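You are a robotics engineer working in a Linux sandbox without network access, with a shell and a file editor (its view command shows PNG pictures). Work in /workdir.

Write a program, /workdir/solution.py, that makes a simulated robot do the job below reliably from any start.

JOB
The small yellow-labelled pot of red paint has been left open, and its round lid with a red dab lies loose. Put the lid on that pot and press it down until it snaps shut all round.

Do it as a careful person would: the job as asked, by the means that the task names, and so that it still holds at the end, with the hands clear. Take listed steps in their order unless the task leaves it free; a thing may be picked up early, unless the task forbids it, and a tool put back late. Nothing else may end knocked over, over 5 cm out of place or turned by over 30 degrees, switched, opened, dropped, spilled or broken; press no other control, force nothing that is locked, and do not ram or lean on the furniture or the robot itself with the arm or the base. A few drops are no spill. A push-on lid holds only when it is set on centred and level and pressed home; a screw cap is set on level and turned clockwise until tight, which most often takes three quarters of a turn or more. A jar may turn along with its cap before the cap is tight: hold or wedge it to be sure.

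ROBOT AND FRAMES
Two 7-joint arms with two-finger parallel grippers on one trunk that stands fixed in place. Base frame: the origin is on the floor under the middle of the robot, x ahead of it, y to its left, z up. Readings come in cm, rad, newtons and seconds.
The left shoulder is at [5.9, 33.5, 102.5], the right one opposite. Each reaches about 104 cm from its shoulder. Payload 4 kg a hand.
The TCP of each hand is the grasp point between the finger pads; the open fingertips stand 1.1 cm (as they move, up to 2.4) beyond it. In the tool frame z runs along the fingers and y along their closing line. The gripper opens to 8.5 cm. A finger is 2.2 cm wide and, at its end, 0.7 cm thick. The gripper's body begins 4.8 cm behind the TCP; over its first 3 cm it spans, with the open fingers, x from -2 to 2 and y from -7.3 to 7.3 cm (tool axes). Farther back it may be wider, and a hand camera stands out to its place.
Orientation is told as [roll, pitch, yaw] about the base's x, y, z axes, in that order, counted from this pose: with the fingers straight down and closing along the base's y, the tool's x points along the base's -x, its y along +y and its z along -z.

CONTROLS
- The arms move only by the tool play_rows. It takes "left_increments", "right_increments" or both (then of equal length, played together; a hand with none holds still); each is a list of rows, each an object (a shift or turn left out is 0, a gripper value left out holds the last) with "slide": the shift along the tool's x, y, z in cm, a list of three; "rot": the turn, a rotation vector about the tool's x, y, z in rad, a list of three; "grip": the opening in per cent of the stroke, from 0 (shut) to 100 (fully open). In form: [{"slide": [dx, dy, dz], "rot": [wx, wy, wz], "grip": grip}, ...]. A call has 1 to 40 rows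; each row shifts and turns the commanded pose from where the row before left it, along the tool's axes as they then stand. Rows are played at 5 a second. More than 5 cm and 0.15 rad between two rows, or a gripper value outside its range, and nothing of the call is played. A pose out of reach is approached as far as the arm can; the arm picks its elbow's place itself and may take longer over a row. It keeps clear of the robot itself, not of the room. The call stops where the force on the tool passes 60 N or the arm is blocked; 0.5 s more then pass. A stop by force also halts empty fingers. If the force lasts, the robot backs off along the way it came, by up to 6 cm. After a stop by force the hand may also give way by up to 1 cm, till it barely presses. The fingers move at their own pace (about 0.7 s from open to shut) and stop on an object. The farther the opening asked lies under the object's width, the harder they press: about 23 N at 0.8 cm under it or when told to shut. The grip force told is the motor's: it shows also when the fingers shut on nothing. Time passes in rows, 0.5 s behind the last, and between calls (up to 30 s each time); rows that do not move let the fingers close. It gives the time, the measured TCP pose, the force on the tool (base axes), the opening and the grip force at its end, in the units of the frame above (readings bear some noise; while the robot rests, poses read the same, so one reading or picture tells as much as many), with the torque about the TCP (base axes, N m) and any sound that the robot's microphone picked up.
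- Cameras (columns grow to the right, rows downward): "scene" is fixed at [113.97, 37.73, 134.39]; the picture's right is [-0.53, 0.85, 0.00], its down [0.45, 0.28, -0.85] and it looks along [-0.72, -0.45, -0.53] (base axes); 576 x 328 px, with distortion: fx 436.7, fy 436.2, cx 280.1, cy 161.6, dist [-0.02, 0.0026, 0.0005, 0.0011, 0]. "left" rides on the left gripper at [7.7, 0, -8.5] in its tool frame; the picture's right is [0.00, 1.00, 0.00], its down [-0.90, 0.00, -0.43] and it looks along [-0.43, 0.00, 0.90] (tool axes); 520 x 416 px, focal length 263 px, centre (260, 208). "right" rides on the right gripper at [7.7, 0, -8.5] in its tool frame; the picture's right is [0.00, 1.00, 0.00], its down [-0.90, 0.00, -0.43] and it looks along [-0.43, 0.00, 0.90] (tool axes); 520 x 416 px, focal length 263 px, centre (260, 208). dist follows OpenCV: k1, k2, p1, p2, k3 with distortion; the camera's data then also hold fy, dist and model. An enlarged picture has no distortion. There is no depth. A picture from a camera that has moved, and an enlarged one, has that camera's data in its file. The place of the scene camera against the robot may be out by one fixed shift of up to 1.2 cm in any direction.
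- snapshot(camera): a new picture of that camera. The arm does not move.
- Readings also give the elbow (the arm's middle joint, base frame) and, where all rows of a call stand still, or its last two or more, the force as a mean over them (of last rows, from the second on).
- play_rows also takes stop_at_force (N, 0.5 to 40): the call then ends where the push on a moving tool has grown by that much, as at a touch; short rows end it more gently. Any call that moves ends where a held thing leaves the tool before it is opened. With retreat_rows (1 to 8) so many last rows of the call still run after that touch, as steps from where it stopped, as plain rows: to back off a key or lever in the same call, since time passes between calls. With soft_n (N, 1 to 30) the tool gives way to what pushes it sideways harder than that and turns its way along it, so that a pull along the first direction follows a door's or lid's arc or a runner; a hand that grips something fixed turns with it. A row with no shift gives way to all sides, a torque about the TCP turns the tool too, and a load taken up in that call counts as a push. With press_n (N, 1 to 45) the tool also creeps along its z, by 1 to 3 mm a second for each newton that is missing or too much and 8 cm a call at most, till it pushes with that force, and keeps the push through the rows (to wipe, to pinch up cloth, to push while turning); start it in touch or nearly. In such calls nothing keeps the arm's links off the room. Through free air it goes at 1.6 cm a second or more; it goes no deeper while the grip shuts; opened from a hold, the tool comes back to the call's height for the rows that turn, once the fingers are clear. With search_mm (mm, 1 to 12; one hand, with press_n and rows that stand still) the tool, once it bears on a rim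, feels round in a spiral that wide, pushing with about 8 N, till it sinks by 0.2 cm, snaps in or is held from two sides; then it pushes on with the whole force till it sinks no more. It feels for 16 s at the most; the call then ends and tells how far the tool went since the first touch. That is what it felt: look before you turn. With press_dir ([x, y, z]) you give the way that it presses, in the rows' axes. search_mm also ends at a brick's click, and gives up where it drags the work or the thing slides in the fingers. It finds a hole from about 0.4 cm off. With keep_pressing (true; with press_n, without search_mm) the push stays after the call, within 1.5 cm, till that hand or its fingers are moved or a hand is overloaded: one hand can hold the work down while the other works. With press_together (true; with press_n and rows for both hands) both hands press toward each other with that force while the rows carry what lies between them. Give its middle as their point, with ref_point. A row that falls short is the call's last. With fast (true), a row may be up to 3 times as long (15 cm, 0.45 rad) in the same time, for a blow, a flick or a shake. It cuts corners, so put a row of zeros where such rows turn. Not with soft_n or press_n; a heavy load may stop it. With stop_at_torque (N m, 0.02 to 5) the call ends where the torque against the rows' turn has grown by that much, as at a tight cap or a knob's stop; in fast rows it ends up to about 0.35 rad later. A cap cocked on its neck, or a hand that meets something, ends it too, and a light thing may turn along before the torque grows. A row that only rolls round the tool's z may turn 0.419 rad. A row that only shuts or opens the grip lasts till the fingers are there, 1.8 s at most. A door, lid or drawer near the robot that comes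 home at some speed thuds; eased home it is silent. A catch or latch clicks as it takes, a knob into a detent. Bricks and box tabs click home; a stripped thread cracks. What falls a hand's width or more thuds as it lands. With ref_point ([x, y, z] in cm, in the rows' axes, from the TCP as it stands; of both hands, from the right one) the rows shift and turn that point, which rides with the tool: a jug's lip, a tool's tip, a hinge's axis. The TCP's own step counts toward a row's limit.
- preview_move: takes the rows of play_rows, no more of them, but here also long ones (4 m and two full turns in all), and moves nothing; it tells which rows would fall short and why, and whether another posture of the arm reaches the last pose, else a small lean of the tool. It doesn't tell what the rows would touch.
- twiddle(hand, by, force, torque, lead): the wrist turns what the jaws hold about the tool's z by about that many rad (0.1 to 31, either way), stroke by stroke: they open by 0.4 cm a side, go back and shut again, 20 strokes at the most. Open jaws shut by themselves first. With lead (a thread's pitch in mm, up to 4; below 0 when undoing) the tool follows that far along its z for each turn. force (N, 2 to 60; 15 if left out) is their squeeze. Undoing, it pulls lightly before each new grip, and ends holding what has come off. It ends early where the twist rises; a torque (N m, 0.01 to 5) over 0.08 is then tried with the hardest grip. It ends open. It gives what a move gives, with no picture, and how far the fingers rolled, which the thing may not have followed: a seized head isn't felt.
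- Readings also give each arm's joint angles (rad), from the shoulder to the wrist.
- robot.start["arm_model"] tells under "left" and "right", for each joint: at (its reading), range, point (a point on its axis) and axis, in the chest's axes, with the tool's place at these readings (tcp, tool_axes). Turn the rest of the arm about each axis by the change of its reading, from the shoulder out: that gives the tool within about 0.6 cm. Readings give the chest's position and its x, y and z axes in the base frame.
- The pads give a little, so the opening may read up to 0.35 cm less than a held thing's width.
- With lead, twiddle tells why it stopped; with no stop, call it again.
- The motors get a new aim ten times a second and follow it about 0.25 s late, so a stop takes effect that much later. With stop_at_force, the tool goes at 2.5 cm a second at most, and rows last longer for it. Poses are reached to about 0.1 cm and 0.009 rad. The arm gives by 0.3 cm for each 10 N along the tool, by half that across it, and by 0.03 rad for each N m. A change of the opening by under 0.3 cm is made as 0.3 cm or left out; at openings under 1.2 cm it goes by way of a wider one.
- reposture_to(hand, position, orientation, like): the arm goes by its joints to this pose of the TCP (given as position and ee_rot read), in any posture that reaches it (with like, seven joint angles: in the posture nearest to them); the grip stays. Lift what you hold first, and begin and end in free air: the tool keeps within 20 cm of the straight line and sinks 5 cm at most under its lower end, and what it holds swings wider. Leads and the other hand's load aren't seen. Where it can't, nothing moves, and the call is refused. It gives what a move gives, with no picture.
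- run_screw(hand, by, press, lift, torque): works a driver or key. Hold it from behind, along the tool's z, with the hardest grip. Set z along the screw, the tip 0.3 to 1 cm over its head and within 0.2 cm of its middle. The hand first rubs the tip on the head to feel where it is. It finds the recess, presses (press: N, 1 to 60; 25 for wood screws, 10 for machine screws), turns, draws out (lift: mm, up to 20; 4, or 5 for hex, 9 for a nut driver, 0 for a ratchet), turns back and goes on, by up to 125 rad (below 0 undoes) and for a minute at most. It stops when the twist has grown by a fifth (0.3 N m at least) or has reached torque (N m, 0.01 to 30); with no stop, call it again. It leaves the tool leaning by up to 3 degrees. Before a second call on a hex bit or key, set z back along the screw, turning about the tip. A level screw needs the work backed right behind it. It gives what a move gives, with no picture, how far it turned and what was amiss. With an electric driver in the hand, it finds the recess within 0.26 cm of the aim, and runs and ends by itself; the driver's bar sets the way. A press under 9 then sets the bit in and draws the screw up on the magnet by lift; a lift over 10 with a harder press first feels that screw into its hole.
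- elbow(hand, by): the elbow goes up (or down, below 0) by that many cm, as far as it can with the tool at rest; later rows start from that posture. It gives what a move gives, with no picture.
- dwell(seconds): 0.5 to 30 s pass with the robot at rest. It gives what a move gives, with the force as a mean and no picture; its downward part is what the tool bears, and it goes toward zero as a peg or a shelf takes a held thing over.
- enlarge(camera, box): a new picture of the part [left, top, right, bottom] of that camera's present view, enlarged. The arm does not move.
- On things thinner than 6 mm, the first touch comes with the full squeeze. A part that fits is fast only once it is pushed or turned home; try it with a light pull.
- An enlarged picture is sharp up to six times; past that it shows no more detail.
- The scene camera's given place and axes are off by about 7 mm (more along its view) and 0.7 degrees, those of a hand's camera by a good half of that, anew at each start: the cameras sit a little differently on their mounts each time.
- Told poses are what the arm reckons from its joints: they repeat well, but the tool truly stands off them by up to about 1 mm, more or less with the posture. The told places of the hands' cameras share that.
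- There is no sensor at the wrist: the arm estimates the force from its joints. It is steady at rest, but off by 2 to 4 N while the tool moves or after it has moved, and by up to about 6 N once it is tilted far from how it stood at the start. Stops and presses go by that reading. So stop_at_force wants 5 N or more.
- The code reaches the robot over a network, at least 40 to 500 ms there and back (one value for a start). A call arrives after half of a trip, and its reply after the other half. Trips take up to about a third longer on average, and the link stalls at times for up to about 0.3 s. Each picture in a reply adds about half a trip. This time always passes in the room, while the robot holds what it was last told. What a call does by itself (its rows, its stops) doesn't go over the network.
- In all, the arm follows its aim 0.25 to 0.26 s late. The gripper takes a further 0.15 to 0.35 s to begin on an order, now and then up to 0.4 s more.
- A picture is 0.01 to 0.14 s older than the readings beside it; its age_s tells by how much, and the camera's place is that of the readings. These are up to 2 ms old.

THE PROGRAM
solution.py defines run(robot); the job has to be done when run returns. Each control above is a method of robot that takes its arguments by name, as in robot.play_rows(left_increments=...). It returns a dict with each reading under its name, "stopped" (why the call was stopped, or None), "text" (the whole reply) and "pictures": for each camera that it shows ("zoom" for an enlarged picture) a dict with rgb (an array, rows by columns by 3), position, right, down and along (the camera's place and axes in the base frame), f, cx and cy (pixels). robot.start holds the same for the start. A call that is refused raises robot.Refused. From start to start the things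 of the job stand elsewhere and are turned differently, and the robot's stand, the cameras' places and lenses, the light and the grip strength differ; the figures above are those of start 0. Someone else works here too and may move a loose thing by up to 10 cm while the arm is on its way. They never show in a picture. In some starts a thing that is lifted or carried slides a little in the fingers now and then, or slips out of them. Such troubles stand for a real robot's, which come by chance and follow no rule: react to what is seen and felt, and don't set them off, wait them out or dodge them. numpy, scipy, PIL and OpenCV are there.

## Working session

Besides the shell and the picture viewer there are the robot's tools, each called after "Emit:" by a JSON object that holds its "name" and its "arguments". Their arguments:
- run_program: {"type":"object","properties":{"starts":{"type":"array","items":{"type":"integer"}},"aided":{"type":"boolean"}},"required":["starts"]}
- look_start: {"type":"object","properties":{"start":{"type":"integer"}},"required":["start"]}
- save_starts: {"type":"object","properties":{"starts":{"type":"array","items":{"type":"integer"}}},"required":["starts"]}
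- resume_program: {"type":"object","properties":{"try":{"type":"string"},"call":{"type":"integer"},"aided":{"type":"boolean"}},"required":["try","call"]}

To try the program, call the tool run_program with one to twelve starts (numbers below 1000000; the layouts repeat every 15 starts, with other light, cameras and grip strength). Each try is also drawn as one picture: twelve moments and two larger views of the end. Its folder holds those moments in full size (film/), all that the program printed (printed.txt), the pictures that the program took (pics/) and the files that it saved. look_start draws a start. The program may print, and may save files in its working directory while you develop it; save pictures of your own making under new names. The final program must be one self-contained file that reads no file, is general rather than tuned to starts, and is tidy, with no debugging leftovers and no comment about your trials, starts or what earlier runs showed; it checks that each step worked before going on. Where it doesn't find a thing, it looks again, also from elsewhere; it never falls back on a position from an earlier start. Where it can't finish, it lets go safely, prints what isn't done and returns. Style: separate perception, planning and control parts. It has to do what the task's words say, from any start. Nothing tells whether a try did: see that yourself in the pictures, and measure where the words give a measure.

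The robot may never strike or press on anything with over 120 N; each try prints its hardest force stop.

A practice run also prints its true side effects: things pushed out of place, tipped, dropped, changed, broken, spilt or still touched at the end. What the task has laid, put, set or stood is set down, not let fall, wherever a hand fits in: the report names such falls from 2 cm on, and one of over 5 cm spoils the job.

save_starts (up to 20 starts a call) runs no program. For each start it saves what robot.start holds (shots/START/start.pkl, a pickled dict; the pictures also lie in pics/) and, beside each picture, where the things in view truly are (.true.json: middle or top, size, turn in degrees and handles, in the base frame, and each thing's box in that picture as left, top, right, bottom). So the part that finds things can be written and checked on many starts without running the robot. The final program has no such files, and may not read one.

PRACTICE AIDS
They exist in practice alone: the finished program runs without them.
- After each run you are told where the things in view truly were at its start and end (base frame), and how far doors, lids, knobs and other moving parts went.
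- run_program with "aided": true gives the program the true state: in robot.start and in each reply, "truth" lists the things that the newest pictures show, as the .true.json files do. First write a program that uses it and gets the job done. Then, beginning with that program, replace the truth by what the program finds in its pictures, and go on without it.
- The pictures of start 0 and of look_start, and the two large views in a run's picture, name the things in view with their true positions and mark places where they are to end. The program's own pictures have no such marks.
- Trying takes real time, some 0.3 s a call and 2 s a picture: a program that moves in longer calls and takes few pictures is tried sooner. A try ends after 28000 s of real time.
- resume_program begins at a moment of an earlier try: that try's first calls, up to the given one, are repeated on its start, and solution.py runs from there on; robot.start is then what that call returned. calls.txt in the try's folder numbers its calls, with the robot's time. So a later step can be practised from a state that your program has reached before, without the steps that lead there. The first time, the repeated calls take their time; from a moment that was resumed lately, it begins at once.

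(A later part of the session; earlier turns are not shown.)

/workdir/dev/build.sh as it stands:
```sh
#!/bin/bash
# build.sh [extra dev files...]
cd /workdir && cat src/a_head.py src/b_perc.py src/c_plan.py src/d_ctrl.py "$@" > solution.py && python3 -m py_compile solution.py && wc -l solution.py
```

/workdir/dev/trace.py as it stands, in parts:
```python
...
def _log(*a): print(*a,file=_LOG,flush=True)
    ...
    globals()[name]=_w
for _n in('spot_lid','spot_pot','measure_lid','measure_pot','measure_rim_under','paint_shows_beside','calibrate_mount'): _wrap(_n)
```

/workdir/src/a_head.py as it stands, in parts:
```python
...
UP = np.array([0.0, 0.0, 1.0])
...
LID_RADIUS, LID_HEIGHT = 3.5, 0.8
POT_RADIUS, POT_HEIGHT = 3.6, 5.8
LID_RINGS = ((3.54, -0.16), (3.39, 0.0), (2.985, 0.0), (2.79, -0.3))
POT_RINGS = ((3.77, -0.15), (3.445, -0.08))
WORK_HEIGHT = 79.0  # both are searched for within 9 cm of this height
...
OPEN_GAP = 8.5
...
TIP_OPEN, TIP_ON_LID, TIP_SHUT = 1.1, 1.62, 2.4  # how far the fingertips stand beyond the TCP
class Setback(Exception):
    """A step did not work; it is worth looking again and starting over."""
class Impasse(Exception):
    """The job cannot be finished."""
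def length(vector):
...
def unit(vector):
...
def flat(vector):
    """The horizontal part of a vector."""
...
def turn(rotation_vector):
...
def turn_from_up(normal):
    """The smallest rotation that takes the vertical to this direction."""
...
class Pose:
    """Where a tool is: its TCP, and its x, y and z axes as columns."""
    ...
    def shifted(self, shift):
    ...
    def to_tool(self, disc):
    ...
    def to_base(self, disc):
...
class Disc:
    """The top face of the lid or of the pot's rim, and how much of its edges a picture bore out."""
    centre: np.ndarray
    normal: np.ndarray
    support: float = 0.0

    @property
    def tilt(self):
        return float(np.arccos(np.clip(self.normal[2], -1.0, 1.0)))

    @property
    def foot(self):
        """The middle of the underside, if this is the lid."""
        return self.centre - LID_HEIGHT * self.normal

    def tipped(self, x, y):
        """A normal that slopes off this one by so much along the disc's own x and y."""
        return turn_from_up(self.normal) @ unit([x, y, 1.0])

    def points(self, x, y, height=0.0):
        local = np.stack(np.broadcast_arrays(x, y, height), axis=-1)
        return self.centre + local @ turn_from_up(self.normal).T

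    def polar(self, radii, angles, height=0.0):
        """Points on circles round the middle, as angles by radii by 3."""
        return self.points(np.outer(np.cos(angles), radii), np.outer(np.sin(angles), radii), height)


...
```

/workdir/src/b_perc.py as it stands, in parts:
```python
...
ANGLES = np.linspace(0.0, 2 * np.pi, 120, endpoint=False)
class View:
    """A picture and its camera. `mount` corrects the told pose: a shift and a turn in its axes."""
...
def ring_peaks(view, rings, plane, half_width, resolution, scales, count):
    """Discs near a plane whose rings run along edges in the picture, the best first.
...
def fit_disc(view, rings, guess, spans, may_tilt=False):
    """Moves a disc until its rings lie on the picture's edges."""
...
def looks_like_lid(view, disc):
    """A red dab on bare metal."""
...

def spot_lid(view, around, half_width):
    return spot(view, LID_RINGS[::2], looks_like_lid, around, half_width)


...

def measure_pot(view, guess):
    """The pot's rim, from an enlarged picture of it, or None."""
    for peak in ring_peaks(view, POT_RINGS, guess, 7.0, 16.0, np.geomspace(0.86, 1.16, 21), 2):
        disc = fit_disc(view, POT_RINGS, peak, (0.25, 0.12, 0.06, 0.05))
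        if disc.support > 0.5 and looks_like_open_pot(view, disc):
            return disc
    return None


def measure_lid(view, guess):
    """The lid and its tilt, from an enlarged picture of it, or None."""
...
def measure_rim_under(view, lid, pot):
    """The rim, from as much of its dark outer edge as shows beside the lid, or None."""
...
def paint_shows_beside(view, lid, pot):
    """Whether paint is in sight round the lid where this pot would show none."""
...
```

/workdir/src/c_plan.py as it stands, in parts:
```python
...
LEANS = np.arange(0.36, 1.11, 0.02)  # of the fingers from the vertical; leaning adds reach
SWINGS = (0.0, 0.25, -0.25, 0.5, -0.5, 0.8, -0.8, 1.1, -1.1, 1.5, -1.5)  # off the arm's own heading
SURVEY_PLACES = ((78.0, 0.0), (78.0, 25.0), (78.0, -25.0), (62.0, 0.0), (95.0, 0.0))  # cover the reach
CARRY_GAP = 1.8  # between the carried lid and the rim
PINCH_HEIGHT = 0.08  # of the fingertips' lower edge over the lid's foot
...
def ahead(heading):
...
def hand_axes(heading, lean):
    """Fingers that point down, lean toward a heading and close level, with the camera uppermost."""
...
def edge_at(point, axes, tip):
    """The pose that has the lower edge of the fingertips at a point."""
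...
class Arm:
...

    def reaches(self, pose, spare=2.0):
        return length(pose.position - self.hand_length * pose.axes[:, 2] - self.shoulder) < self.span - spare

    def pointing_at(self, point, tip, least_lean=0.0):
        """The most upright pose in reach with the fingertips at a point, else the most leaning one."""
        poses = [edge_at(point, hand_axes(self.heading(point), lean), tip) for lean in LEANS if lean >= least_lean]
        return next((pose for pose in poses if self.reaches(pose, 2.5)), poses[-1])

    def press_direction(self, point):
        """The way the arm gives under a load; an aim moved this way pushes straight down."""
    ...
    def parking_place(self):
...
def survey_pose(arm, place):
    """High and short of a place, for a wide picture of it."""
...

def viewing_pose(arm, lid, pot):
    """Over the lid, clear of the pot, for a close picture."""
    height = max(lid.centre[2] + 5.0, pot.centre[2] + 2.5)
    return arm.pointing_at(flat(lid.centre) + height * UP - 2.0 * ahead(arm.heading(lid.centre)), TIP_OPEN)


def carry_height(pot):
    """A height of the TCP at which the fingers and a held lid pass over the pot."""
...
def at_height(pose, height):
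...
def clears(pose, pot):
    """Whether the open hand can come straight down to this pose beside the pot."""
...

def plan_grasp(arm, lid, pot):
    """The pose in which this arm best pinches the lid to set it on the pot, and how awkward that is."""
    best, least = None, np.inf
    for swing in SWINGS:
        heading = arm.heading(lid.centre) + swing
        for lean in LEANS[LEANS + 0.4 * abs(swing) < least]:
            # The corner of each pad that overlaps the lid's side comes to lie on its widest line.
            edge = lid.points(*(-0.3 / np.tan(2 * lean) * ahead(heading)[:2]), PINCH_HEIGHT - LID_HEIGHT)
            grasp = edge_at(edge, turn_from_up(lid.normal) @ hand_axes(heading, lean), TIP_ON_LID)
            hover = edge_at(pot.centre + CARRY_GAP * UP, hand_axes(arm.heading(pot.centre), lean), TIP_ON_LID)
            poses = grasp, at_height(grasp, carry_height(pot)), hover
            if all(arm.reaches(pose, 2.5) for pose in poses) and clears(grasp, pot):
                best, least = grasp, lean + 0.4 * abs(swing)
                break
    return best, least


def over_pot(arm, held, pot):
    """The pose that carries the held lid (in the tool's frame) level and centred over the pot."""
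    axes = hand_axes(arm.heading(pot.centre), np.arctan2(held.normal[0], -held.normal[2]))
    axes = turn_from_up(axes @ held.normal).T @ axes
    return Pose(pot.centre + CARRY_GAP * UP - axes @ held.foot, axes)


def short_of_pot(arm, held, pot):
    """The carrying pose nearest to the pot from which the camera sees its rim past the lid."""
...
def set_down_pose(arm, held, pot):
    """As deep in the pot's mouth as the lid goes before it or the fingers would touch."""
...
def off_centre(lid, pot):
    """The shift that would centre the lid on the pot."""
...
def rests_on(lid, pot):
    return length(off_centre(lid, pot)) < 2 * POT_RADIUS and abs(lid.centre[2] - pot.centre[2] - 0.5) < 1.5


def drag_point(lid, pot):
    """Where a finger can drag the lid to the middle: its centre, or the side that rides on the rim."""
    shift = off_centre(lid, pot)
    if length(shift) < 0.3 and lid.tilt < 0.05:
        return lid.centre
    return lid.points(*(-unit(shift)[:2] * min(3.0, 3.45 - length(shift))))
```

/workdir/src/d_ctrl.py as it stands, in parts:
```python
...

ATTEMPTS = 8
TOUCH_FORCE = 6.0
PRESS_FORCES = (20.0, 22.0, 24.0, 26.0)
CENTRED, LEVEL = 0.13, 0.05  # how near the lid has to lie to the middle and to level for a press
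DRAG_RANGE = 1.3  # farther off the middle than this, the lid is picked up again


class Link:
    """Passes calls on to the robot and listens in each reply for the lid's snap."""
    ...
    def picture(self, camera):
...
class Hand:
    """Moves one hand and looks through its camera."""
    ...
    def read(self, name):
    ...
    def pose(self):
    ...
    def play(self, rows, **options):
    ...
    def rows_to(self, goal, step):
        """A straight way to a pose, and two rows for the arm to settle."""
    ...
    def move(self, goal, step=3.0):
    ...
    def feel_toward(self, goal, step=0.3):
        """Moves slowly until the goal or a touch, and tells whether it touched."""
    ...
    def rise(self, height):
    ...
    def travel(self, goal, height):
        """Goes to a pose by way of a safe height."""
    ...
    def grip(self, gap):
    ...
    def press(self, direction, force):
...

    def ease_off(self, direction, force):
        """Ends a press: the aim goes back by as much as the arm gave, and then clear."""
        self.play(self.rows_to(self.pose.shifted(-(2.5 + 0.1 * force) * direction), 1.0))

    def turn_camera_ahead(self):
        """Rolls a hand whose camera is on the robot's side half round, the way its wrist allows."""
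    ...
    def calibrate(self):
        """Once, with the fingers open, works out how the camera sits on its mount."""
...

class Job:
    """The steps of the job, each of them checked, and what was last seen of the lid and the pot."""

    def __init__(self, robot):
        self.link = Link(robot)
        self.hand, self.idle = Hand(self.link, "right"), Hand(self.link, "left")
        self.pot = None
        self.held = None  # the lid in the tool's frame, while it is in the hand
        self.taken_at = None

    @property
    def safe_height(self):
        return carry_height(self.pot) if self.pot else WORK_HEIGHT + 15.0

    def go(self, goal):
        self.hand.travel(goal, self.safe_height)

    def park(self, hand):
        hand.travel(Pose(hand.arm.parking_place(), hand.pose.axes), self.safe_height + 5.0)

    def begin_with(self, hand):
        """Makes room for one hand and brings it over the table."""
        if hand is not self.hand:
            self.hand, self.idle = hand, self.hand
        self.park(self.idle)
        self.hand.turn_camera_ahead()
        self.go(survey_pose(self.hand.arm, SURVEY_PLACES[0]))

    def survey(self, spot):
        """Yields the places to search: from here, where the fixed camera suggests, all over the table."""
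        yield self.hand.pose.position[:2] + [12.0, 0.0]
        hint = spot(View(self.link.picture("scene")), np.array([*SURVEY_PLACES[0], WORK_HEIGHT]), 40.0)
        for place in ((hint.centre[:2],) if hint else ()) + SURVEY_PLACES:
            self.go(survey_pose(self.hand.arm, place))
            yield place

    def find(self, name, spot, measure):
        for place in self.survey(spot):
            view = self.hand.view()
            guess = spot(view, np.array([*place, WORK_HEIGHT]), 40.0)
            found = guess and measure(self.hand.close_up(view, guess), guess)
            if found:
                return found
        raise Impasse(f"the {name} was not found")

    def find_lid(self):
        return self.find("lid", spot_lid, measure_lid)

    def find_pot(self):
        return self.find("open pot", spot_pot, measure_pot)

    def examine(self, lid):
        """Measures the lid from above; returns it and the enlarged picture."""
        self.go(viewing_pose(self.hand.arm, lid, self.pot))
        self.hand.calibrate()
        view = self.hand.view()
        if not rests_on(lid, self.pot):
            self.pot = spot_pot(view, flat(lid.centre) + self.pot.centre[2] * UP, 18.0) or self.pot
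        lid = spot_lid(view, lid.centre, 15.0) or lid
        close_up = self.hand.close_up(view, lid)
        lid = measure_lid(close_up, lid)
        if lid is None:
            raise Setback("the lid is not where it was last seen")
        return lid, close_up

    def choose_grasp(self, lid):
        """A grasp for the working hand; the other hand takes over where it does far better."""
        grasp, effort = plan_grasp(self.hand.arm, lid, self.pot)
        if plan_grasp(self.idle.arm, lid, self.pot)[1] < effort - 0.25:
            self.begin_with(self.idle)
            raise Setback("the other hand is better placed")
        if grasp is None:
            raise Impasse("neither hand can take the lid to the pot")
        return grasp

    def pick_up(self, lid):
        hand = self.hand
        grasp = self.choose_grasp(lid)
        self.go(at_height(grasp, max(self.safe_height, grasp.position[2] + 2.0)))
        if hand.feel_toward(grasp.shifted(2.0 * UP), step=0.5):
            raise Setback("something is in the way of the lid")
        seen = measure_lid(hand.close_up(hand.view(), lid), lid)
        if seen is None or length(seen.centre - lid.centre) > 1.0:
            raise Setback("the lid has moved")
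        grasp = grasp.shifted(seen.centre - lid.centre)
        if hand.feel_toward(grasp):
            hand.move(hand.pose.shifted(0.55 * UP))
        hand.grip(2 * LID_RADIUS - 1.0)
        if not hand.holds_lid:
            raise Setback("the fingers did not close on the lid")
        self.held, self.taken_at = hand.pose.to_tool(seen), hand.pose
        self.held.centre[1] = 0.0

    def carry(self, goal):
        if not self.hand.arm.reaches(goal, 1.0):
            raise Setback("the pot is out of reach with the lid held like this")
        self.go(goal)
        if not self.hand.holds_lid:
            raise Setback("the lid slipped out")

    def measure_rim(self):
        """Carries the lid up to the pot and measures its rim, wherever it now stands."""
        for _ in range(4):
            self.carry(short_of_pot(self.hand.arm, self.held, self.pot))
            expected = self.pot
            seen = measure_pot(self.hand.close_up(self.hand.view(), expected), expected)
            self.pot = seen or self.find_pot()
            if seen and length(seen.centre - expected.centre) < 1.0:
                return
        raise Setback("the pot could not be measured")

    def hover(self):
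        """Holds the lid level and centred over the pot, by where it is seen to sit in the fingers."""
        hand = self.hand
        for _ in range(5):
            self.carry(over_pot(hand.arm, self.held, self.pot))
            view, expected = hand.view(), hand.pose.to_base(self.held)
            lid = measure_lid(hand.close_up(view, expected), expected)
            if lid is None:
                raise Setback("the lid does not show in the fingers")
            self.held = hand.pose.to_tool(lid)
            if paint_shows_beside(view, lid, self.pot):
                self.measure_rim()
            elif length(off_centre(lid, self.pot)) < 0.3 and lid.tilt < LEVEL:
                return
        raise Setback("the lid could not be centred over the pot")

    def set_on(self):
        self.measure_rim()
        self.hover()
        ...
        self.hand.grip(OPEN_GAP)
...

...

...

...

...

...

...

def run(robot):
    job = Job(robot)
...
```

View /tmp/a.png

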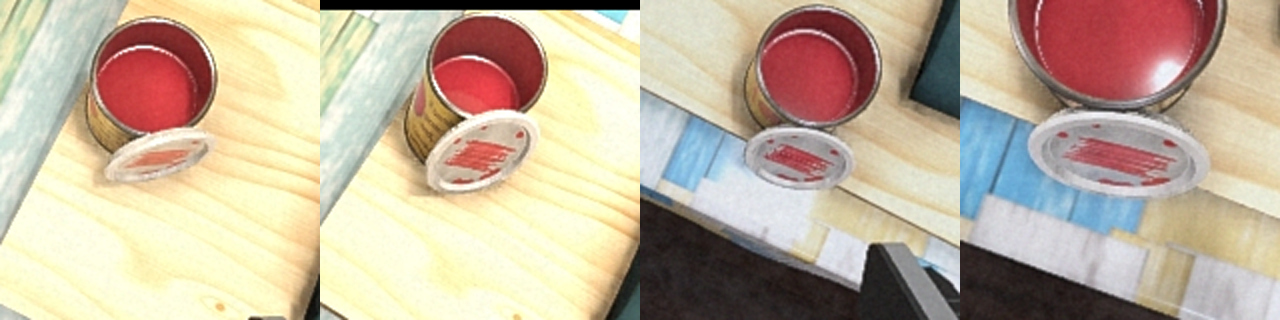

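```bash
cd /workdir && python3 - <<'E'
import re
p='src/b_perc.py'; s=open(p).read()
a=s.index('def spot_lid('); b=s.index('def measure_pot(')
s=s[:a]+'''def spot_lid(view, around, half_width=40.0):
    return spot(view, LID_RINGS[::2], looks_like_lid, around, half_width)


def spot_pot(view, around, half_width=40.0):
    return spot(view, POT_RINGS, looks_like_open_pot, around, half_width)


def spot_leaning_lid(view, pot):
    """The lid where it leans on the pot or on something near it with its face in sight, or None."""
    def plausible(disc):
        return abs(disc.lowest - (pot.centre[2] - POT_HEIGHT)) < 2.5 and looks_like_lid(view, disc)

    around = pot.centre - 0.5 * POT_HEIGHT * UP
    normals = [turn(angle * UP) @ [np.sin(tilt), 0.0, np.cos(tilt)]
               for tilt in (0.3, 0.6, 0.9, 1.2, 1.5) for angle in ANGLES[::6]]
    peaks = [peak for normal in normals if normal @ unit(view.position - around) > 0.45
             for peak in ring_peaks(view, LID_RINGS[::2], Disc(around, normal), 15.0, 6.0,
                                    np.geomspace(0.8, 1.6, 18), 6) if plausible(peak)]
    discs = [fit_disc(view, LID_RINGS[::2], peak, (0.3, 0.2, 0.15), may_tilt=True)
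             for peak in sorted(peaks, key=lambda peak: -peak.support)[:12]]
    return max(filter(plausible, discs), key=lambda disc: disc.support, default=None)


'''+s[b:]
open(p,'w').write(s)

p='src/a_head.py'; s=open(p).read()
s=s.replace('''    def tipped(self''','''    @property
    def lowest(self):
        """The height of the lowest point, if this is the lid."""
        return self.foot[2] - LID_RADIUS * np.sin(self.tilt)

    def tipped(self''')
open(p,'w').write(s)

p='src/c_plan.py'; s=open(p).read()
s=s.replace('''def viewing_pose(''','''def side_view_pose(arm, pot):
    """Low and short of the pot, for a picture of what lies or leans before it."""
    return arm.pointing_at(pot.centre + 3.0 * UP - 17.0 * ahead(arm.heading(pot.centre)), TIP_OPEN, least_lean=0.95)


def viewing_pose(''')
a=s.index('def plan_grasp('); b=s.index('def over_pot(')
s=s[:a]+'''def alike(grasp, other):
    return length(grasp.position - other.position) < 2.5 and abs(grasp.axes[:, 1] @ other.axes[:, 1]) > np.cos(0.4)


def plan_grasp(arm, lid, pot, failed):
    """How this arm best pinches the lid to set it on the pot, unlike any grasp that has failed.

    Returns how awkward that is (infinite where it cannot be done) and the pose.
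    """
    least, best = np.inf, None
    for swing in SWINGS:
        heading = arm.heading(lid.centre) + swing
        for lean in LEANS[LEANS + 0.4 * abs(swing) < least]:
            # The corner of each pad that overlaps the lid's side comes to lie on its widest line.
            edge = lid.points(*(-0.3 / np.tan(2 * lean) * ahead(heading)[:2]), PINCH_HEIGHT - LID_HEIGHT)
            grasp = edge_at(edge, turn_from_up(lid.normal) @ hand_axes(heading, lean), TIP_ON_LID)
            hover = edge_at(pot.centre + CARRY_GAP * UP, hand_axes(arm.heading(pot.centre), lean), TIP_ON_LID)
            if (all(arm.reaches(pose) for pose in (grasp, at_height(grasp, carry_height(pot)), hover))
                    and clears(grasp, pot) and not any(alike(grasp, other) for other in failed)):
                least, best = lean + 0.4 * abs(swing), grasp
                break
    return least, best


def plan_leaning_grasp(arm, lid, pot):
    """As plan_grasp, for a lid that leans steeply: from before its face, across its level diameter."""
    heading = float(np.arctan2(-lid.normal[1], -lid.normal[0]))
    for lean in (0.8, 0.95, 1.1):
        axes = hand_axes(heading, lean)
        grasp = Pose((lid.centre + lid.foot) / 2 - 0.7 * axes[:, 2], axes)
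        if arm.reaches(grasp) and arm.reaches(at_height(grasp, carry_height(pot) + 2.0)):
            return 0.2 * abs(heading - arm.heading(lid.centre)), grasp
    return np.inf, None


def levelling_lean(held):
    """The lean at which a held lid (in the tool's frame) lies level."""
    return float(np.arctan2(held.normal[0], -held.normal[2]))


'''+s[b:]
s=s.replace('''    """The pose that carries the held lid (in the tool's frame) level and centred over the pot."""
    axes = hand_axes(arm.heading(pot.centre), np.arctan2(held.normal[0], -held.normal[2]))
''','''    """The pose that carries the held lid level and centred over the pot."""
    axes = hand_axes(arm.heading(pot.centre), levelling_lean(held))
''')
s=s.replace('def reaches(self, pose, spare=2.0)','def reaches(self, pose, spare=2.5)').replace('self.reaches(pose, 2.5)','self.reaches(pose)')
s=s.replace('''        poses = [edge_at(point, hand_axes(self.heading(point), lean), tip) for lean in LEANS if lean >= least_lean]
''','''        leans = np.maximum(LEANS, least_lean)
        poses = [edge_at(point, hand_axes(self.heading(point), lean), tip) for lean in leans]
''')
open(p,'w').write(s)

p='src/d_ctrl.py'; s=open(p).read()
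s=s.replace('ATTEMPTS = 8','ATTEMPTS = 12')
s=s.replace('''DRAG_RANGE = 1.3''','''STEEP = 0.4  # a lid that leans by more is laid flat before it is taken to the pot
DRAG_RANGE = 1.3''')
a=s.index('class Job:'); b=s.index('def run(robot)')
s=s[:a]+'''class Job:
    """The steps of the job, each of them checked, and what has been learnt of the lid and the pot."""

    def __init__(self, robot):
        self.link = Link(robot)
        self.hand, self.idle = Hand(self.link, "right"), Hand(self.link, "left")
        self.pot = None
        self.held = None  # the lid in the tool's frame, while it is in the hand
        self.free_place = None  # where the lid first lay
        self.failed_grasps = []

    @property
    def safe_height(self):
        return carry_height(self.pot) if self.pot else WORK_HEIGHT + 15.0

    def go(self, goal):
        self.hand.travel(goal, self.safe_height)

    def begin_with(self, hand):
        """Parks the other hand and brings this one over the table."""
        if hand is not self.hand:
            self.hand, self.idle = hand, self.hand
        self.idle.travel(Pose(self.idle.arm.parking_place(), self.idle.pose.axes), self.safe_height + 3.0)
        hand.turn_camera_ahead()
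        self.go(survey_pose(hand.arm, SURVEY_PLACES[0]))

    # Looking

    def viewpoints(self, spot):
        """Moves the hand from viewpoint to viewpoint, and yields the place in view from each."""
        arm = self.hand.arm
        yield self.hand.pose.position[:2] + [12.0, 0.0]
        if self.pot:
            self.go(side_view_pose(arm, self.pot))
            yield self.pot.centre[:2]
        hint = spot(View(self.link.picture("scene")), np.array([*SURVEY_PLACES[0], WORK_HEIGHT]))
        for place in ((hint.centre[:2],) if hint else ()) + SURVEY_PLACES:
            self.go(survey_pose(arm, place))
            yield place

    def find(self, name, spotters, measure):
        """Searches until a thing that is spotted in a wide picture is borne out by an enlarged one."""
        for place in self.viewpoints(spotters[0]):
            view = self.hand.view()
            for spot in spotters:
                guess = spot(view, np.array([*place, WORK_HEIGHT]))
                found = guess and measure(self.hand.close_up(view, guess), guess)
                if found:
                    return found
        raise Impasse(f"the {name} was not found")

    def find_pot(self):
        return self.find("open pot", [spot_pot], measure_pot)

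    def find_lid(self):
        return self.find("lid", [spot_lid, lambda view, _: spot_leaning_lid(view, self.pot)], measure_lid)

    def examine(self, lid):
        """Measures the lid from above, and the pot anew where it is in sight or under the lid."""
        self.go(viewing_pose(self.hand.arm, lid, self.pot))
        self.hand.calibrate()
        view = self.hand.view()
        spotted = spot_lid(view, lid.centre, 15.0)
        if spotted and length(flat(spotted.centre - lid.centre)) > 1.5:
            lid = spotted
        close_up = self.hand.close_up(view, lid)
        lid = measure_lid(close_up, lid)
        if lid is None:
            raise Setback("the lid is not where it was last seen")
        if rests_on(lid, self.pot):
            self.pot = measure_rim_under(close_up, lid, self.pot) or self.pot
        else:
            self.pot = spot_pot(view, flat(lid.centre) + self.pot.centre[2] * UP, 18.0) or self.pot
        return lid

    # Taking the lid

    def choose_grasp(self, plan):
        """The working hand's grasp by this plan; the other hand takes over where it does far better."""
        effort, grasp = plan(self.hand.arm)
        if plan(self.idle.arm)[0] < effort - 0.25:
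            self.begin_with(self.idle)
            raise Setback("the other hand is better placed")
        if grasp is None:
            raise Impasse("neither hand can take the lid where it lies")
        return grasp

    def approach(self, grasp):
        self.go(at_height(grasp, max(self.safe_height, grasp.position[2] + 2.0)))
        if self.hand.feel_toward(grasp.shifted(2.0 * UP), step=0.5):
            self.failed_grasps.append(grasp)
            raise Setback("something is in the hand's way")

    def pinch(self, grasp, lid):
        hand = self.hand
        if hand.feel_toward(grasp):
            hand.move(hand.pose.shifted(0.55 * UP))
        hand.grip(2 * LID_RADIUS - 1.0)
        if not hand.holds_lid:
            self.failed_grasps.append(grasp)
            raise Setback("the fingers did not close on the lid")
        self.held = hand.pose.to_tool(lid)
        self.held.centre[1] = 0.0

    def pick_up(self, lid):
        grasp = self.choose_grasp(lambda arm: plan_grasp(arm, lid, self.pot, self.failed_grasps))
        self.approach(grasp)
        seen = measure_lid(self.hand.close_up(self.hand.view(), lid), lid)
        if seen is None or length(seen.centre - lid.centre) > 1.0:
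            raise Setback("the lid has moved")
        self.pinch(grasp.shifted(seen.centre - lid.centre), seen)

    def lay_flat(self, lid):
        grasp = self.choose_grasp(lambda arm: plan_leaning_grasp(arm, lid, self.pot))
        self.approach(grasp)
        self.pinch(grasp, lid)
        self.let_go()

    def let_go(self):
        """Frees the hand; a lid that is still in it is first set down where it first lay."""
        hand, height = self.hand, self.safe_height + 2.0
        if self.held and hand.holds_lid:
            above = hand.arm.pointing_at(flat(self.free_place) + (height - 2.0) * UP, TIP_ON_LID,
                                         levelling_lean(self.held))
            hand.travel(above, height)
            hand.feel_toward(at_height(above, self.free_place[2]), step=0.4)
        self.held = None
        hand.grip(OPEN_GAP)
        hand.rise(height)

    # Setting it on the pot

    def carry(self, goal):
        if not self.hand.arm.reaches(goal, spare=1.0):
            raise Setback("the pot is out of reach with the lid held like this")
        self.go(goal)
        if not self.hand.holds_lid:
            raise Setback("the lid slipped out")

    def measure_rim(self):
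        """Carries the lid up to the pot and measures its rim, wherever it now stands."""
        for _ in range(4):
            self.carry(short_of_pot(self.hand.arm, self.held, self.pot))
            expected = self.pot
            seen = measure_pot(self.hand.close_up(self.hand.view(), expected), expected)
            self.pot = seen or self.find_pot()
            if seen and length(seen.centre - expected.centre) < 1.0:
                return
        raise Setback("the pot could not be measured")

    def hover(self):
        """Holds the lid level and centred over the pot, by where it is seen to sit in the fingers."""
        hand = self.hand
        for _ in range(5):
            self.carry(over_pot(hand.arm, self.held, self.pot))
            view, expected = hand.view(), hand.pose.to_base(self.held)
            lid = measure_lid(hand.close_up(view, expected), expected)
            if lid is None:
                raise Setback("the lid does not show in the fingers")
            self.held = hand.pose.to_tool(lid)
            if paint_shows_beside(view, lid, self.pot):
                self.measure_rim()
            elif length(off_centre(lid, self.pot)) < 0.3 and lid.tilt < LEVEL:
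                return
        raise Setback("the lid could not be centred over the pot")

    def set_on(self):
        self.measure_rim()
        self.hover()
        goal = set_down_pose(self.hand.arm, self.held, self.pot)
        if not self.hand.feel_toward(goal.shifted(0.5 * UP)):
            self.hand.feel_toward(goal, step=0.15)
        lid = self.hand.pose.to_base(self.held)
        if lid.foot[2] > self.pot.centre[2] + 0.8:
            raise Setback("the lid met something above the rim")
        self.hand.grip(OPEN_GAP)
        self.held = None
        return lid

    # Pressing it home

    def push(self, point, force, shift=None):
        """Presses down on a point of the lid with the shut fingers, and drags it by a shift if given."""
        hand, down = self.hand, self.hand.arm.press_direction(point)
        start = hand.arm.pointing_at(point - 1.5 * down, TIP_SHUT)
        hand.grip(0.0)
        hand.move(start, step=1.5)
        if not hand.feel_toward(start.shifted(3.2 * down), step=0.2):
            raise Setback("the lid was not felt")
        touch = hand.pose.position
        hand.press(down, force)
        if shift is not None:
            hand.drag_to(touch + shift)
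        hand.ease_off(down, force)
        hand.grip(OPEN_GAP)

    def press_home(self, lid):
        """Centres the lid and presses it, until it has been heard to snap and is seen to sit true."""
        presses, tolerance = 0, CENTRED
        for _ in range(14):
            shift = off_centre(lid, self.pot)
            if presses and self.link.heard_snap and length(shift) < 2 * CENTRED and lid.tilt < LEVEL:
                return
            if not within_drag_range(lid, self.pot) or presses == len(PRESS_FORCES):
                break
            if not self.link.heard_snap and (length(shift) > tolerance or lid.tilt > LEVEL):
                self.push(drag_point(lid, self.pot), TOUCH_FORCE, shift)
                tolerance = CENTRED
            else:
                self.push(lid.centre, PRESS_FORCES[presses])
                presses, tolerance = presses + 1, CENTRED / 3
            lid = self.examine(lid)
        raise Setback("the lid has not snapped shut")

    # The whole job

    def attempt(self):
        self.let_go()
        self.pot = self.pot or self.find_pot()
        lid = self.find_lid()
        if self.free_place is None:
            self.free_place = lid.foot
        if lid.tilt > STEEP and not rests_on(lid, self.pot):
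            self.lay_flat(lid)
            lid = self.find_lid()
        lid = self.examine(lid)
        if not within_drag_range(lid, self.pot):
            self.pick_up(lid)
            lid = self.examine(self.set_on())
        self.press_home(lid)

    def finish(self):
        self.begin_with(self.hand)
        for _ in range(ATTEMPTS):
            try:
                return self.attempt()
            except Setback as setback:
                print(f"Starting over: {setback}.")
        raise Impasse(f"{ATTEMPTS} attempts failed")

    def withdraw(self):
        self.let_go()
        self.go(survey_pose(self.hand.arm, SURVEY_PLACES[0]))


'''+s[b:]
s=s.replace('''DRAG_RANGE = 1.3  # farther off the middle than this, the lid is picked up again
''','')
s=s.replace('''    def ease_off(self''','''    def drag_to(self, position):
        """Moves sideways under a press, making up for what the arm gives."""
        for _ in range(4):
            remaining = flat(position - self.pose.position)
            if length(remaining) < 0.05:
                break
            self.play(self.rows_to(self.pose.shifted(remaining), 0.25))

    def ease_off(self''')
open(p,'w').write(s)
p='src/c_plan.py'; s=open(p).read()
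s=s.replace('''def drag_point(''','''def within_drag_range(lid, pot):
    """Whether the lid lies on the pot so near its middle that it need not be picked up again."""
    return rests_on(lid, pot) and length(off_centre(lid, pot)) < 1.3


def drag_point(''')
s=s.replace('''    return length(off_centre(lid, pot)) < 2 * POT_RADIUS and abs(lid.centre[2] - pot.centre[2] - 0.5) < 1.5
''','''    return length(off_centre(lid, pot)) < POT_RADIUS + 0.5 and lid.centre[2] > pot.centre[2] - 1.0
''')
open(p,'w').write(s)
p='dev/trace.py'; s=open(p).read()
s=s.replace("'spot_lid',","'spot_lid','spot_leaning_lid',")
open(p,'w').write(s)
E
cat > dev/drop.py <<'E'


_hover=Job.hover; _done=[]
def _drop(self):
    if _done: return _hover(self)
    _done.append(1); off=np.random.default_rng(int(self.link.start['pictures']['scene']['rgb'].sum())).uniform(3.2,6.8)
    self.carry(over_pot(self.hand.arm,self.held,self.pot).shifted(-off*ahead(self.hand.arm.heading(self.pot.centre))))
    self.hand.grip(OPEN_GAP); self.hand.view(); _log('--- dropped',off,_T['lid'],_T['pot']['centre']); print('drop %.1f'%off,_T['lid']['centre'],_T['lid']['tilt'])
    raise Setback('dropped')
Job.hover=_drop
E
dev/build.sh dev/trace.py dev/drop.py
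```

```text
1033 solution.py
```

Emit:
{"name": "run_program", "arguments": {"starts": [130,135,136,137,138,139,140,141], "aided": true}}

```text
start 130: the program ran to its end; ended at 168 s after 92 calls; force stops 0; side effects: none; picture: runs/016_start130/film.png
truly, at the start (base frame, cm): red paint pot middle [85.6, -7.8, 80.0], turned 117.0 degrees; red paint pot lid middle [82.0, 12.0, 76.4], turned -90.0 degrees
truly, at the end (base frame, cm): red paint pot middle [85.6, -7.8, 80.0], turned 117.0 degrees; red paint pot lid middle [85.6, -7.8, 82.9], turned -98.0 degrees; folded apron middle [84.0, -28.6, 79.0], turned -90.0 degrees; gift tag middle [83.8, -31.5, 80.8], turned -82.0 degrees; plywood board middle [83.3, -27.9, 76.5], turned -93.0 degrees
drop 3.4 [81.3, -8.4, 80.6] 82
Starting over: dropped.
Done: the lid was heard to snap, and sits centred and level on the pot.

start 135: the program ran to its end; ended at 99 s after 45 calls; force stops 0; side effects: none; picture: runs/016_start135/film.png
truly, at the start (base frame, cm): red paint pot middle [76.5, -7.2, 80.0], turned -111.0 degrees; red paint pot lid middle [72.0, 7.0, 76.4], turned -90.0 degrees; gift tag middle [73.8, -36.5, 80.8], turned -82.0 degrees; folded apron middle [74.0, -33.6, 79.0], turned -90.0 degrees
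truly, at the end (base frame, cm): red paint pot middle [76.5, -7.2, 80.0], turned -111.0 degrees; red paint pot lid middle [67.8, -12.3, 77.5], turned -4.0 degrees; folded apron middle [74.0, -33.6, 79.0], turned -90.0 degrees; plywood board middle [73.3, -32.9, 76.5], turned -93.0 degrees; gift tag middle [73.8, -36.5, 80.8], turned -82.0 degrees; flowered beaker middle [94.7, -23.3, 81.1], turned -65.0 degrees; white paint brush middle [97.6, -22.7, 85.9], turned -78.0 degrees
drop 4.7 [67.8, -12.3, 77.5] 180
Starting over: dropped.
Not done: the lid is not shut on the pot, because the lid was not found.

start 136: the program ran to its end; ended at 98 s after 45 calls; force stops 0; side effects: none; picture: runs/016_start136/film.png
truly, at the start (base frame, cm): red paint pot middle [84.9, -17.4, 80.0], turned -103.0 degrees; gift tag middle [78.8, -41.5, 80.8], turned -82.0 degrees; folded apron middle [79.0, -38.6, 79.0], turned -90.0 degrees; plywood board middle [78.3, -37.9, 76.5], turned -93.0 degrees; red paint pot lid middle [77.0, 2.0, 76.4], turned -90.0 degrees
truly, at the end (base frame, cm): red paint pot middle [84.9, -17.4, 80.0], turned -103.0 degrees; red paint pot lid middle [75.1, -19.5, 77.5], turned -50.0 degrees; folded apron middle [79.0, -38.6, 79.0], turned -90.0 degrees; plywood board middle [78.3, -37.9, 76.5], turned -93.0 degrees; gift tag middle [78.8, -41.5, 80.8], turned -82.0 degrees
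drop 4.8 [75.1, -19.5, 77.5] 180
Starting over: dropped.
Not done: the lid is not shut on the pot, because the lid was not found.

start 137: the program ran to its end; ended at 106 s after 50 calls; force stops 0; side effects: none; picture: runs/016_start137/film.png
truly, at the start (base frame, cm): red paint pot middle [74.7, -15.2, 80.0], turned 19.0 degrees; gift tag middle [73.8, -36.5, 80.8], turned -82.0 degrees; folded apron middle [74.0, -33.6, 79.0], turned -90.0 degrees; plywood board middle [73.3, -32.9, 76.5], turned -93.0 degrees
truly, at the end (base frame, cm): red paint pot middle [74.7, -15.2, 80.0], turned 19.0 degrees; red paint pot lid middle [70.6, -16.6, 80.5], turned -86.0 degrees; folded apron middle [74.0, -33.6, 79.0], turned -90.0 degrees; plywood board middle [73.3, -32.9, 76.5], turned -93.0 degrees; gift tag middle [73.8, -36.5, 80.8], turned -82.0 degrees; flowered beaker middle [94.7, -23.3, 81.1], turned -65.0 degrees; white paint brush middle [97.6, -22.7, 85.9], turned -78.0 degrees
drop 4.0 [70.6, -16.6, 80.5] 83
Starting over: dropped.
Not done: the lid is not shut on the pot, because the lid was not found.

start 138: the program ran to its end; ended at 99 s after 45 calls; force stops 0; side effects: none; picture: runs/016_start138/film.png
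truly, at the start (base frame, cm): red paint pot middle [83.9, -8.5, 80.0], turned 109.0 degrees; gift tag middle [78.8, -36.5, 80.8], turned -82.0 degrees; folded apron middle [79.0, -33.6, 79.0], turned -90.0 degrees; plywood board middle [78.3, -32.9, 76.5], turned -93.0 degrees
truly, at the end (base frame, cm): red paint pot middle [83.9, -8.5, 80.0], turned 109.0 degrees; red paint pot lid middle [74.0, -11.7, 77.5], turned -43.0 degrees; folded apron middle [79.0, -33.6, 79.0], turned -90.0 degrees; plywood board middle [78.3, -32.9, 76.5], turned -93.0 degrees; gift tag middle [78.8, -36.5, 80.8], turned -82.0 degrees
drop 4.8 [74.0, -11.7, 77.5] 180
Starting over: dropped.
Not done: the lid is not shut on the pot, because the lid was not found.

start 139: the program ran to its end; ended at 104 s after 46 calls; force stops 0; side effects: none; picture: runs/016_start139/film.png
truly, at the start (base frame, cm): red paint pot middle [85.9, -10.1, 80.0], turned -112.0 degrees; red paint pot lid middle [77.0, 7.0, 76.4], turned -90.0 degrees
truly, at the end (base frame, cm): red paint pot middle [85.9, -10.1, 80.0], turned -112.0 degrees; red paint pot lid middle [74.8, -12.8, 77.5], turned -56.0 degrees; folded apron middle [79.0, -33.6, 79.0], turned -90.0 degrees; plywood board middle [78.3, -32.9, 76.5], turned -93.0 degrees; gift tag middle [78.8, -36.5, 80.8], turned -82.0 degrees
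drop 5.0 [74.8, -12.8, 77.5] 180
Starting over: dropped.
Not done: the lid is not shut on the pot, because the lid was not found.

start 140: the program ran to its end; ended at 114 s after 46 calls; force stops 0; side effects: none; picture: runs/016_start140/film.png
truly, at the start (base frame, cm): red paint pot middle [76.8, -13.3, 80.0], turned 64.0 degrees; red paint pot lid middle [77.0, 7.0, 76.4], turned -90.0 degrees
truly, at the end (base frame, cm): red paint pot middle [76.8, -13.3, 80.0], turned 64.0 degrees; red paint pot lid middle [66.7, -16.4, 77.5], turned -42.0 degrees; folded apron middle [79.0, -33.6, 79.0], turned -90.0 degrees; plywood board middle [78.3, -32.9, 76.5], turned -93.0 degrees; gift tag middle [78.8, -36.5, 80.8], turned -82.0 degrees
drop 4.4 [66.7, -16.4, 77.5] 180
Starting over: dropped.
Not done: the lid is not shut on the pot, because the lid was not found.

start 141: the program ran to its end; ended at 150 s after 93 calls; force stops 0; side effects: none; picture: runs/016_start141/film.png
truly, at the start (base frame, cm): red paint pot middle [74.6, -10.7, 80.0], turned -76.0 degrees; gift tag middle [83.8, -31.5, 80.8], turned -82.0 degrees; folded apron middle [84.0, -28.6, 79.0], turned -90.0 degrees; plywood board middle [83.3, -27.9, 76.5], turned -93.0 degrees; red paint pot lid middle [82.0, 12.0, 76.4], turned -90.0 degrees
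truly, at the end (base frame, cm): red paint pot middle [74.6, -10.7, 80.0], turned -76.0 degrees; red paint pot lid middle [74.6, -10.7, 82.9], turned -89.0 degrees
drop 6.3 [69.8, -12.6, 79.1] 64
Starting over: dropped.
Starting over: the other hand is better placed.
Done: the lid was heard to snap, and sits centred and level on the pot.
```

```bash
cd /workdir && sed -n '/--- dropped/,/^42 /p' runs/016_start137/trace.txt | grep -vE "^[0-9]+ (grip)" | cut -c1-130; ls runs/016_start137/pics | grep png | tail -14 | tr '\n' ' '; echo; ls runs/016_start136/pics | grep png | tail -10 | tr '\n' ' '; echo; sed -n '/--- dropped/,$p' runs/016_start141/trace.txt | grep -vE "^[0-9]+ (view|enlarged)|spot_[lp][io]" | cut -c1-190 | head -48
```

```text
--- dropped 3.9777585133047046 {'name': 'red paint pot lid', 'centre': [70.6, -16.6, 80.5], 'size': [7.0, 7.0, 0.8], 'yaw': -86.0,
30 move<rise<let_go r p[70.94, -16.11, 88.43] rot[0.002, 0.358, -2.883] F[1.4, 0.4, 1.4] gap 8.52/0 | pot [74.7, -15.2, 80.0]/0 li
31 view<find<find_lid | pot [74.7, -15.2, 80.0]/0 lid [70.6, -16.6, 80.5]/83
      spot_lid 0.6s None
      spot_leaning_lid 3.9s None
32 move<go<viewpoints<find r p[57.97, -19.53, 87.23] rot[0.0, 0.951, -2.883] F[0.0, 0.7, 0.4] gap 8.52/0 | pot [74.7, -15.2, 80.0]
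33 view<find<find_lid | pot [74.7, -15.2, 80.0]/0 lid [70.6, -16.6, 80.5]/83
      spot_lid 0.6s [ 70.16 -16.32  81.32] tilt 0.0 s0.48 err [-0.44  0.28  0.42]
34 enlarged<close_up<find<find_lid | pot [74.7, -15.2, 80.0]/0 lid [70.6, -16.6, 80.5]/83
      measure_lid 1.8s None
      spot_leaning_lid 3.6s [ 71.78 -16.02  79.40] tilt 12.9 s0.50 err [ 1.18  0.67 -1.49]
35 enlarged<close_up<find<find_lid | pot [74.7, -15.2, 80.0]/0 lid [70.6, -16.6, 80.5]/83
      measure_lid 1.9s None
36 viewpoints<find<find_lid | pot [74.7, -15.2, 80.0]/0 lid [70.6, -16.6, 80.5]/83
      spot_lid 0.7s None
37 move<go<viewpoints<find r p[61.12, -7.78, 101.56] rot[0.002, 0.552, -2.711] F[-0.2, -0.6, 0.8] gap 8.52/0 | pot [74.7, -15.2, 8
38 view<find<find_lid | pot [74.7, -15.2, 80.0]/0 lid [70.6, -16.6, 80.5]/83
      spot_lid 0.7s None
      spot_leaning_lid 4.4s [ 70.37 -17.05  79.21] tilt 72.8 s0.41 err [ 0.15 -0.44 -1.41]
39 enlarged<close_up<find<find_lid | pot [74.7, -15.2, 80.0]/0 lid [70.6, -16.6, 80.5]/83
      measure_lid 1.9s None
40 move<go<viewpoints<find r p[63.48, 13.28, 101.52] rot[0.002, 0.55, -2.463] F[-0.2, 0.3, 0.6] gap 8.52/0 | pot [74.7, -15.2, 80.
41 view<find<find_lid | pot [74.7, -15.2, 80.0]/0 lid [70.6, -16.6, 80.5]/83
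      spot_lid 0.7s None
      spot_leaning_lid 4.3s None
42 move<go<viewpoints<find r p[59.45, -27.14, 101.41] rot[-0.004, 0.552, -3.032] F[0.8, 0.6, -0.2] gap 8.52/0 | pot [74.7, -15.2, 
029_zoom.png 034_right.png 037_right.png 040_right.png 041_zoom.png 042_zoom.png 044_scene.png 046_right.png 047_zoom.png 050_right.png 053_right.png 056_right.png 057_zoom.png 060_right.png 
029_zoom.png 033_right.png 036_right.png 039_right.png 040_scene.png 042_right.png 045_right.png 048_right.png 051_right.png 054_right.png 
--- dropped 6.311589876615549 {'name': 'red paint pot lid', 'centre': [69.8, -12.6, 79.1], 'size': [7.0, 7.0, 0.8], 'yaw': -91.0, 'tilt': 64, 'foot_top_z': [74.7, 83.5]} [74.6, -10.7, 80.0]
28 grip<let_go r p[68.52, -12.75, 86.79] rot[-0.014, 0.634, -2.825] F[-0.3, -2.2, 0.7] gap 8.51/0 | pot [74.6, -10.7, 80.0]/0 lid [69.8, -12.6, 79.1]/64
29 move<rise<let_go r p[68.45, -12.73, 88.56] rot[-0.014, 0.634, -2.825] F[0.4, -2.4, -0.4] gap 8.51/0 | pot [74.6, -10.7, 80.0]/0 lid [69.8, -12.6, 79.1]/64
      spot_leaning_lid 4.7s [ 68.89 -12.58  81.01] tilt 52.2 s0.28 err [-0.61  0.12  1.66]
      measure_lid 2.0s None
32 move<go<viewpoints<find r p[58.31, -16.09, 87.44] rot[0.01, 0.948, -2.82] F[2.0, -1.7, -0.2] gap 8.51/0 | pot [74.6, -10.7, 80.0]/0 lid [69.8, -12.6, 79.1]/64
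      measure_lid 2.0s None
      spot_leaning_lid 4.2s [ 69.69 -12.69  79.18] tilt 69.6 s0.74 err [ 0.26 -0.05 -0.06]
      measure_lid 2.0s [ 69.45 -12.70  79.25] tilt 64.3 s0.93 err [ 0.01 -0.03 -0.02]
36 move<go<approach<lay_flat r p[69.25, -12.69, 86.56] rot[-0.002, 0.799, -2.951] F[-0.1, -2.5, -1.4] gap 8.51/0 | pot [74.6, -10.7, 80.0]/0 lid [69.8, -12.6, 79.1]/64
37 feel_toward<approach<lay_flat r p[69.42, -12.78, 81.6] rot[-0.002, 0.799, -2.96] F[0.0, -0.9, 0.0] gap 8.51/0 | pot [74.6, -10.7, 80.0]/0 lid [69.8, -12.6, 79.1]/64
38 feel_toward<pinch<lay_flat r p[69.26, -12.73, 79.52] rot[-0.002, 0.799, -2.951] F[-1.2, -1.5, 0.5] gap 8.51/0 | pot [74.6, -10.7, 80.0]/0 lid [69.8, -12.6, 79.1]/64
39 grip<pinch<lay_flat r p[69.25, -12.73, 79.55] rot[-0.002, 0.799, -2.951] F[-1.3, -1.4, 0.6] gap 6.86/36 | pot [74.6, -10.7, 80.0]/0 lid [69.8, -12.6, 79.1]/64
40 move<rise<let_go<lay_flat r p[69.21, -12.74, 88.61] rot[-0.002, 0.801, -2.952] F[-1.1, -0.1, -0.1] gap 6.86/36 | pot [74.6, -10.7, 80.0]/0 lid [69.8, -12.6, 88.2]/64
41 move<let_go<lay_flat r p[81.7, 11.58, 88.47] rot[0.007, 0.64, -2.602] F[1.2, -4.0, -0.2] gap 6.86/37 | pot [74.6, -10.7, 80.0]/0 lid [82.1, 11.8, 88.0]/55
42 feel_toward<let_go<lay_flat r p[81.88, 11.68, 79.36] rot[0.0, 0.646, -2.606] F[-1.4, -1.0, 2.0] gap 6.86/36 STOP hand): the force on the tool changed  | pot [74.6, -10.7, 80.0]/0 lid [82.
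43 grip<let_go<lay_flat r p[81.88, 11.68, 79.35] rot[0.0, 0.646, -2.606] F[-1.1, -0.9, 1.3] gap 8.51/0 | pot [74.6, -10.7, 80.0]/0 lid [83.3, 13.1, 76.4]/0
44 move<rise<let_go<lay_flat r p[81.92, 11.68, 88.5] rot[0.0, 0.646, -2.606] F[-0.1, -1.6, -1.1] gap 8.51/0 | pot [74.6, -10.7, 80.0]/0 lid [83.3, 13.1, 76.4]/0
      measure_lid 0.3s [83.31 13.03 76.79] tilt 0.2 s1.00 err [ 0.01 -0.07 -0.01]
47 move<go<examine r p[81.76, 12.12, 86.93] rot[0.0, 0.633, -2.597] F[1.3, -3.4, 0.3] gap 8.51/0 | pot [74.6, -10.7, 80.0]/0 lid [83.3, 13.1, 76.4]/0
      measure_lid 0.3s [83.33 13.05 76.78] tilt 0.2 s1.00 err [ 0.03 -0.05 -0.02]
50 move<rise<begin_with<choose_grasp r p[81.79, 12.08, 89.62] rot[0.0, 0.637, -2.597] F[0.2, -1.4, -3.9] gap 8.51/0 | pot [74.6, -10.7, 80.0]/0 lid [83.3, 13.1, 76.4]/0
51 move<begin_with<choose_grasp<pick_up r p[41.91, -38.01, 105.91] rot[-0.002, 0.635, -2.599] F[1.6, 0.5, -0.7] gap 8.51/0 | pot [74.6, -10.7, 80.0]/0 lid [83.3, 13.1, 76.4]/0
52 move<turn_camera_ahead<begin_with<choose_grasp l p[41.88, 37.96, 105.97] rot[0.0, -0.002, 1.571] F[0.0, -0.5, 1.0] gap 8.51/0 | pot [74.6, -10.7, 80.0]/0 lid [83.3, 13.1, 76.4]/0
53 move<turn_camera_ahead<begin_with<choose_grasp l p[41.86, 37.97, 105.92] rot[-0.002, 0.002, -3.142] F[-0.5, 0.1, 1.1] gap 8.51/0 | pot [74.6, -10.7, 80.0]/0 lid [83.3, 13.1, 76.4]/0
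54 move<go<begin_with<choose_grasp l p[61.07, 7.83, 101.59] rot[0.002, 0.546, 2.711] F[-1.6, 0.7, 2.9] gap 8.51/0 | pot [74.6, -10.7, 80.0]/0 lid [83.3, 13.1, 76.4]/0
55 grip<let_go l p[61.06, 7.85, 101.61] rot[0.002, 0.546, 2.712] F[-1.6, 0.8, 3.1] gap 8.51/0 | pot [74.6, -10.7, 80.0]/0 lid [83.3, 13.1, 76.4]/0
      measure_lid 0.3s [83.20 12.35 76.05] tilt 0.1 s0.89 err [-0.10 -0.75 -0.75]
58 move<go<examine l p[81.98, 12.67, 86.78] rot[0.002, 0.363, 2.875] F[-1.1, -0.2, 2.4] gap 8.51/0 | pot [74.6, -10.7, 80.0]/0 lid [83.3, 13.1, 76.4]/0
      calibrate_mount 0.3s [-0.51  0.14 -0.60  0.00 -0.00 -0.01]
      measure_lid 0.3s [83.29 13.01 76.71] tilt 0.3 s1.00 err [-0.01 -0.10 -0.09]
63 move<go<approach<pick_up l p[83.33, 13.01, 86.59] rot[0.002, 0.417, 2.881] F[-1.5, 0.3, 2.6] gap 8.51/0 | pot [74.6, -10.7, 80.0]/0 lid [83.3, 13.1, 76.4]/0
64 feel_toward<approach<pick_up l p[83.39, 12.92, 79.87] rot[0.01, 0.417, 2.885] F[-0.7, -0.3, 1.9] gap 8.51/0 | pot [74.6, -10.7, 80.0]/0 lid [83.3, 13.1, 76.4]/0
      measure_lid 0.3s [83.30 12.99 76.70] tilt 0.3 s0.97 err [-0.00 -0.11 -0.10]
67 feel_toward<pinch<pick_up l p[83.35, 12.95, 77.92] rot[0.002, 0.416, 2.88] F[-0.6, 0.0, 1.9] gap 8.51/0 | pot [74.6, -10.7, 80.0]/0 lid [83.3, 13.1, 76.4]/0
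68 grip<pinch<pick_up l p[83.35, 12.95, 77.92] rot[0.002, 0.416, 2.88] F[-0.6, 0.1, 2.2] gap 7.00/33 | pot [74.6, -10.7, 80.0]/0 lid [83.3, 13.0, 76.4]/1
69 move<rise<go<carry l p[83.39, 12.98, 86.58] rot[0.002, 0.416, 2.88] F[-1.0, 0.8, 0.9] gap 7.00/33 | pot [74.6, -10.7, 80.0]/0 lid [83.4, 13.0, 85.1]/1
70 move<go<carry<measure_rim l p[68.23, -6.55, 86.74] rot[-0.004, 0.422, 2.573] F[-1.8, -0.6, 1.9] gap 7.00/33 | pot [74.6, -10.7, 80.0]/0 lid [68.2, -6.5, 85.2]/1
      measure_pot 0.2s [ 74.62 -10.78  82.76] tilt 0.0 s0.92 err [ 0.02 -0.08 -0.14]
73 move<go<carry<hover l p[74.6, -10.82, 86.57] rot[-0.004, 0.422, 2.573] F[-2.2, 0.1, 1.8] gap 7.00/34 | pot [74.6, -10.7, 80.0]/0 lid [74.6, -10.8, 85.1]/1
      measure_lid 0.3s [ 74.59 -10.82  85.36] tilt 1.0 s0.95 err [-0.01 -0.02 -0.14]
      paint_shows_beside 0.0s False
76 feel_toward<set_on l p[74.63, -10.84, 85.15] rot[-0.009, 0.41, 2.56] F[-1.5, -0.7, 2.7] gap 7.00/34 | pot [74.6, -10.7, 80.0]/0 lid [74.6, -10.8, 83.7]/0
77 feel_toward<set_on l p[74.64, -10.83, 84.86] rot[-0.026, 0.417, 2.555] F[-1.1, -1.6, 3.1] gap 7.00/33 | pot [74.6, -10.7, 80.0]/0 lid [74.7, -10.7, 83.4]/1
78 grip<set_on l p[74.63, -10.8, 84.77] rot[-0.026, 0.417, 2.555] F[-0.4, 0.6, 2.2] gap 8.51/0 | pot [74.6, -10.7, 80.0]/0 lid [74.6, -10.6, 83.0]/0
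79 move<rise<go<examine l p[74.59, -10.86, 86.44] rot[-0.026, 0.417, 2.555] F[-2.0, -1.3, 2.8] gap 8.51/0 | pot [74.6, -10.7, 80.0]/0 lid [74.6, -10.6, 83.0]/0
80 move<go<examine l p[73.45, -10.02, 90.09] rot[0.0, 0.38, 2.572] F[-2.1, -0.4, 1.4] gap 8.51/0 | pot [74.6, -10.7, 80.0]/0 lid [74.6, -10.6, 83.0]/0
      measure_lid 0.2s [ 74.61 -10.70  83.34] tilt 0.2 s1.00 err [ 0.01 -0.10 -0.06]
```

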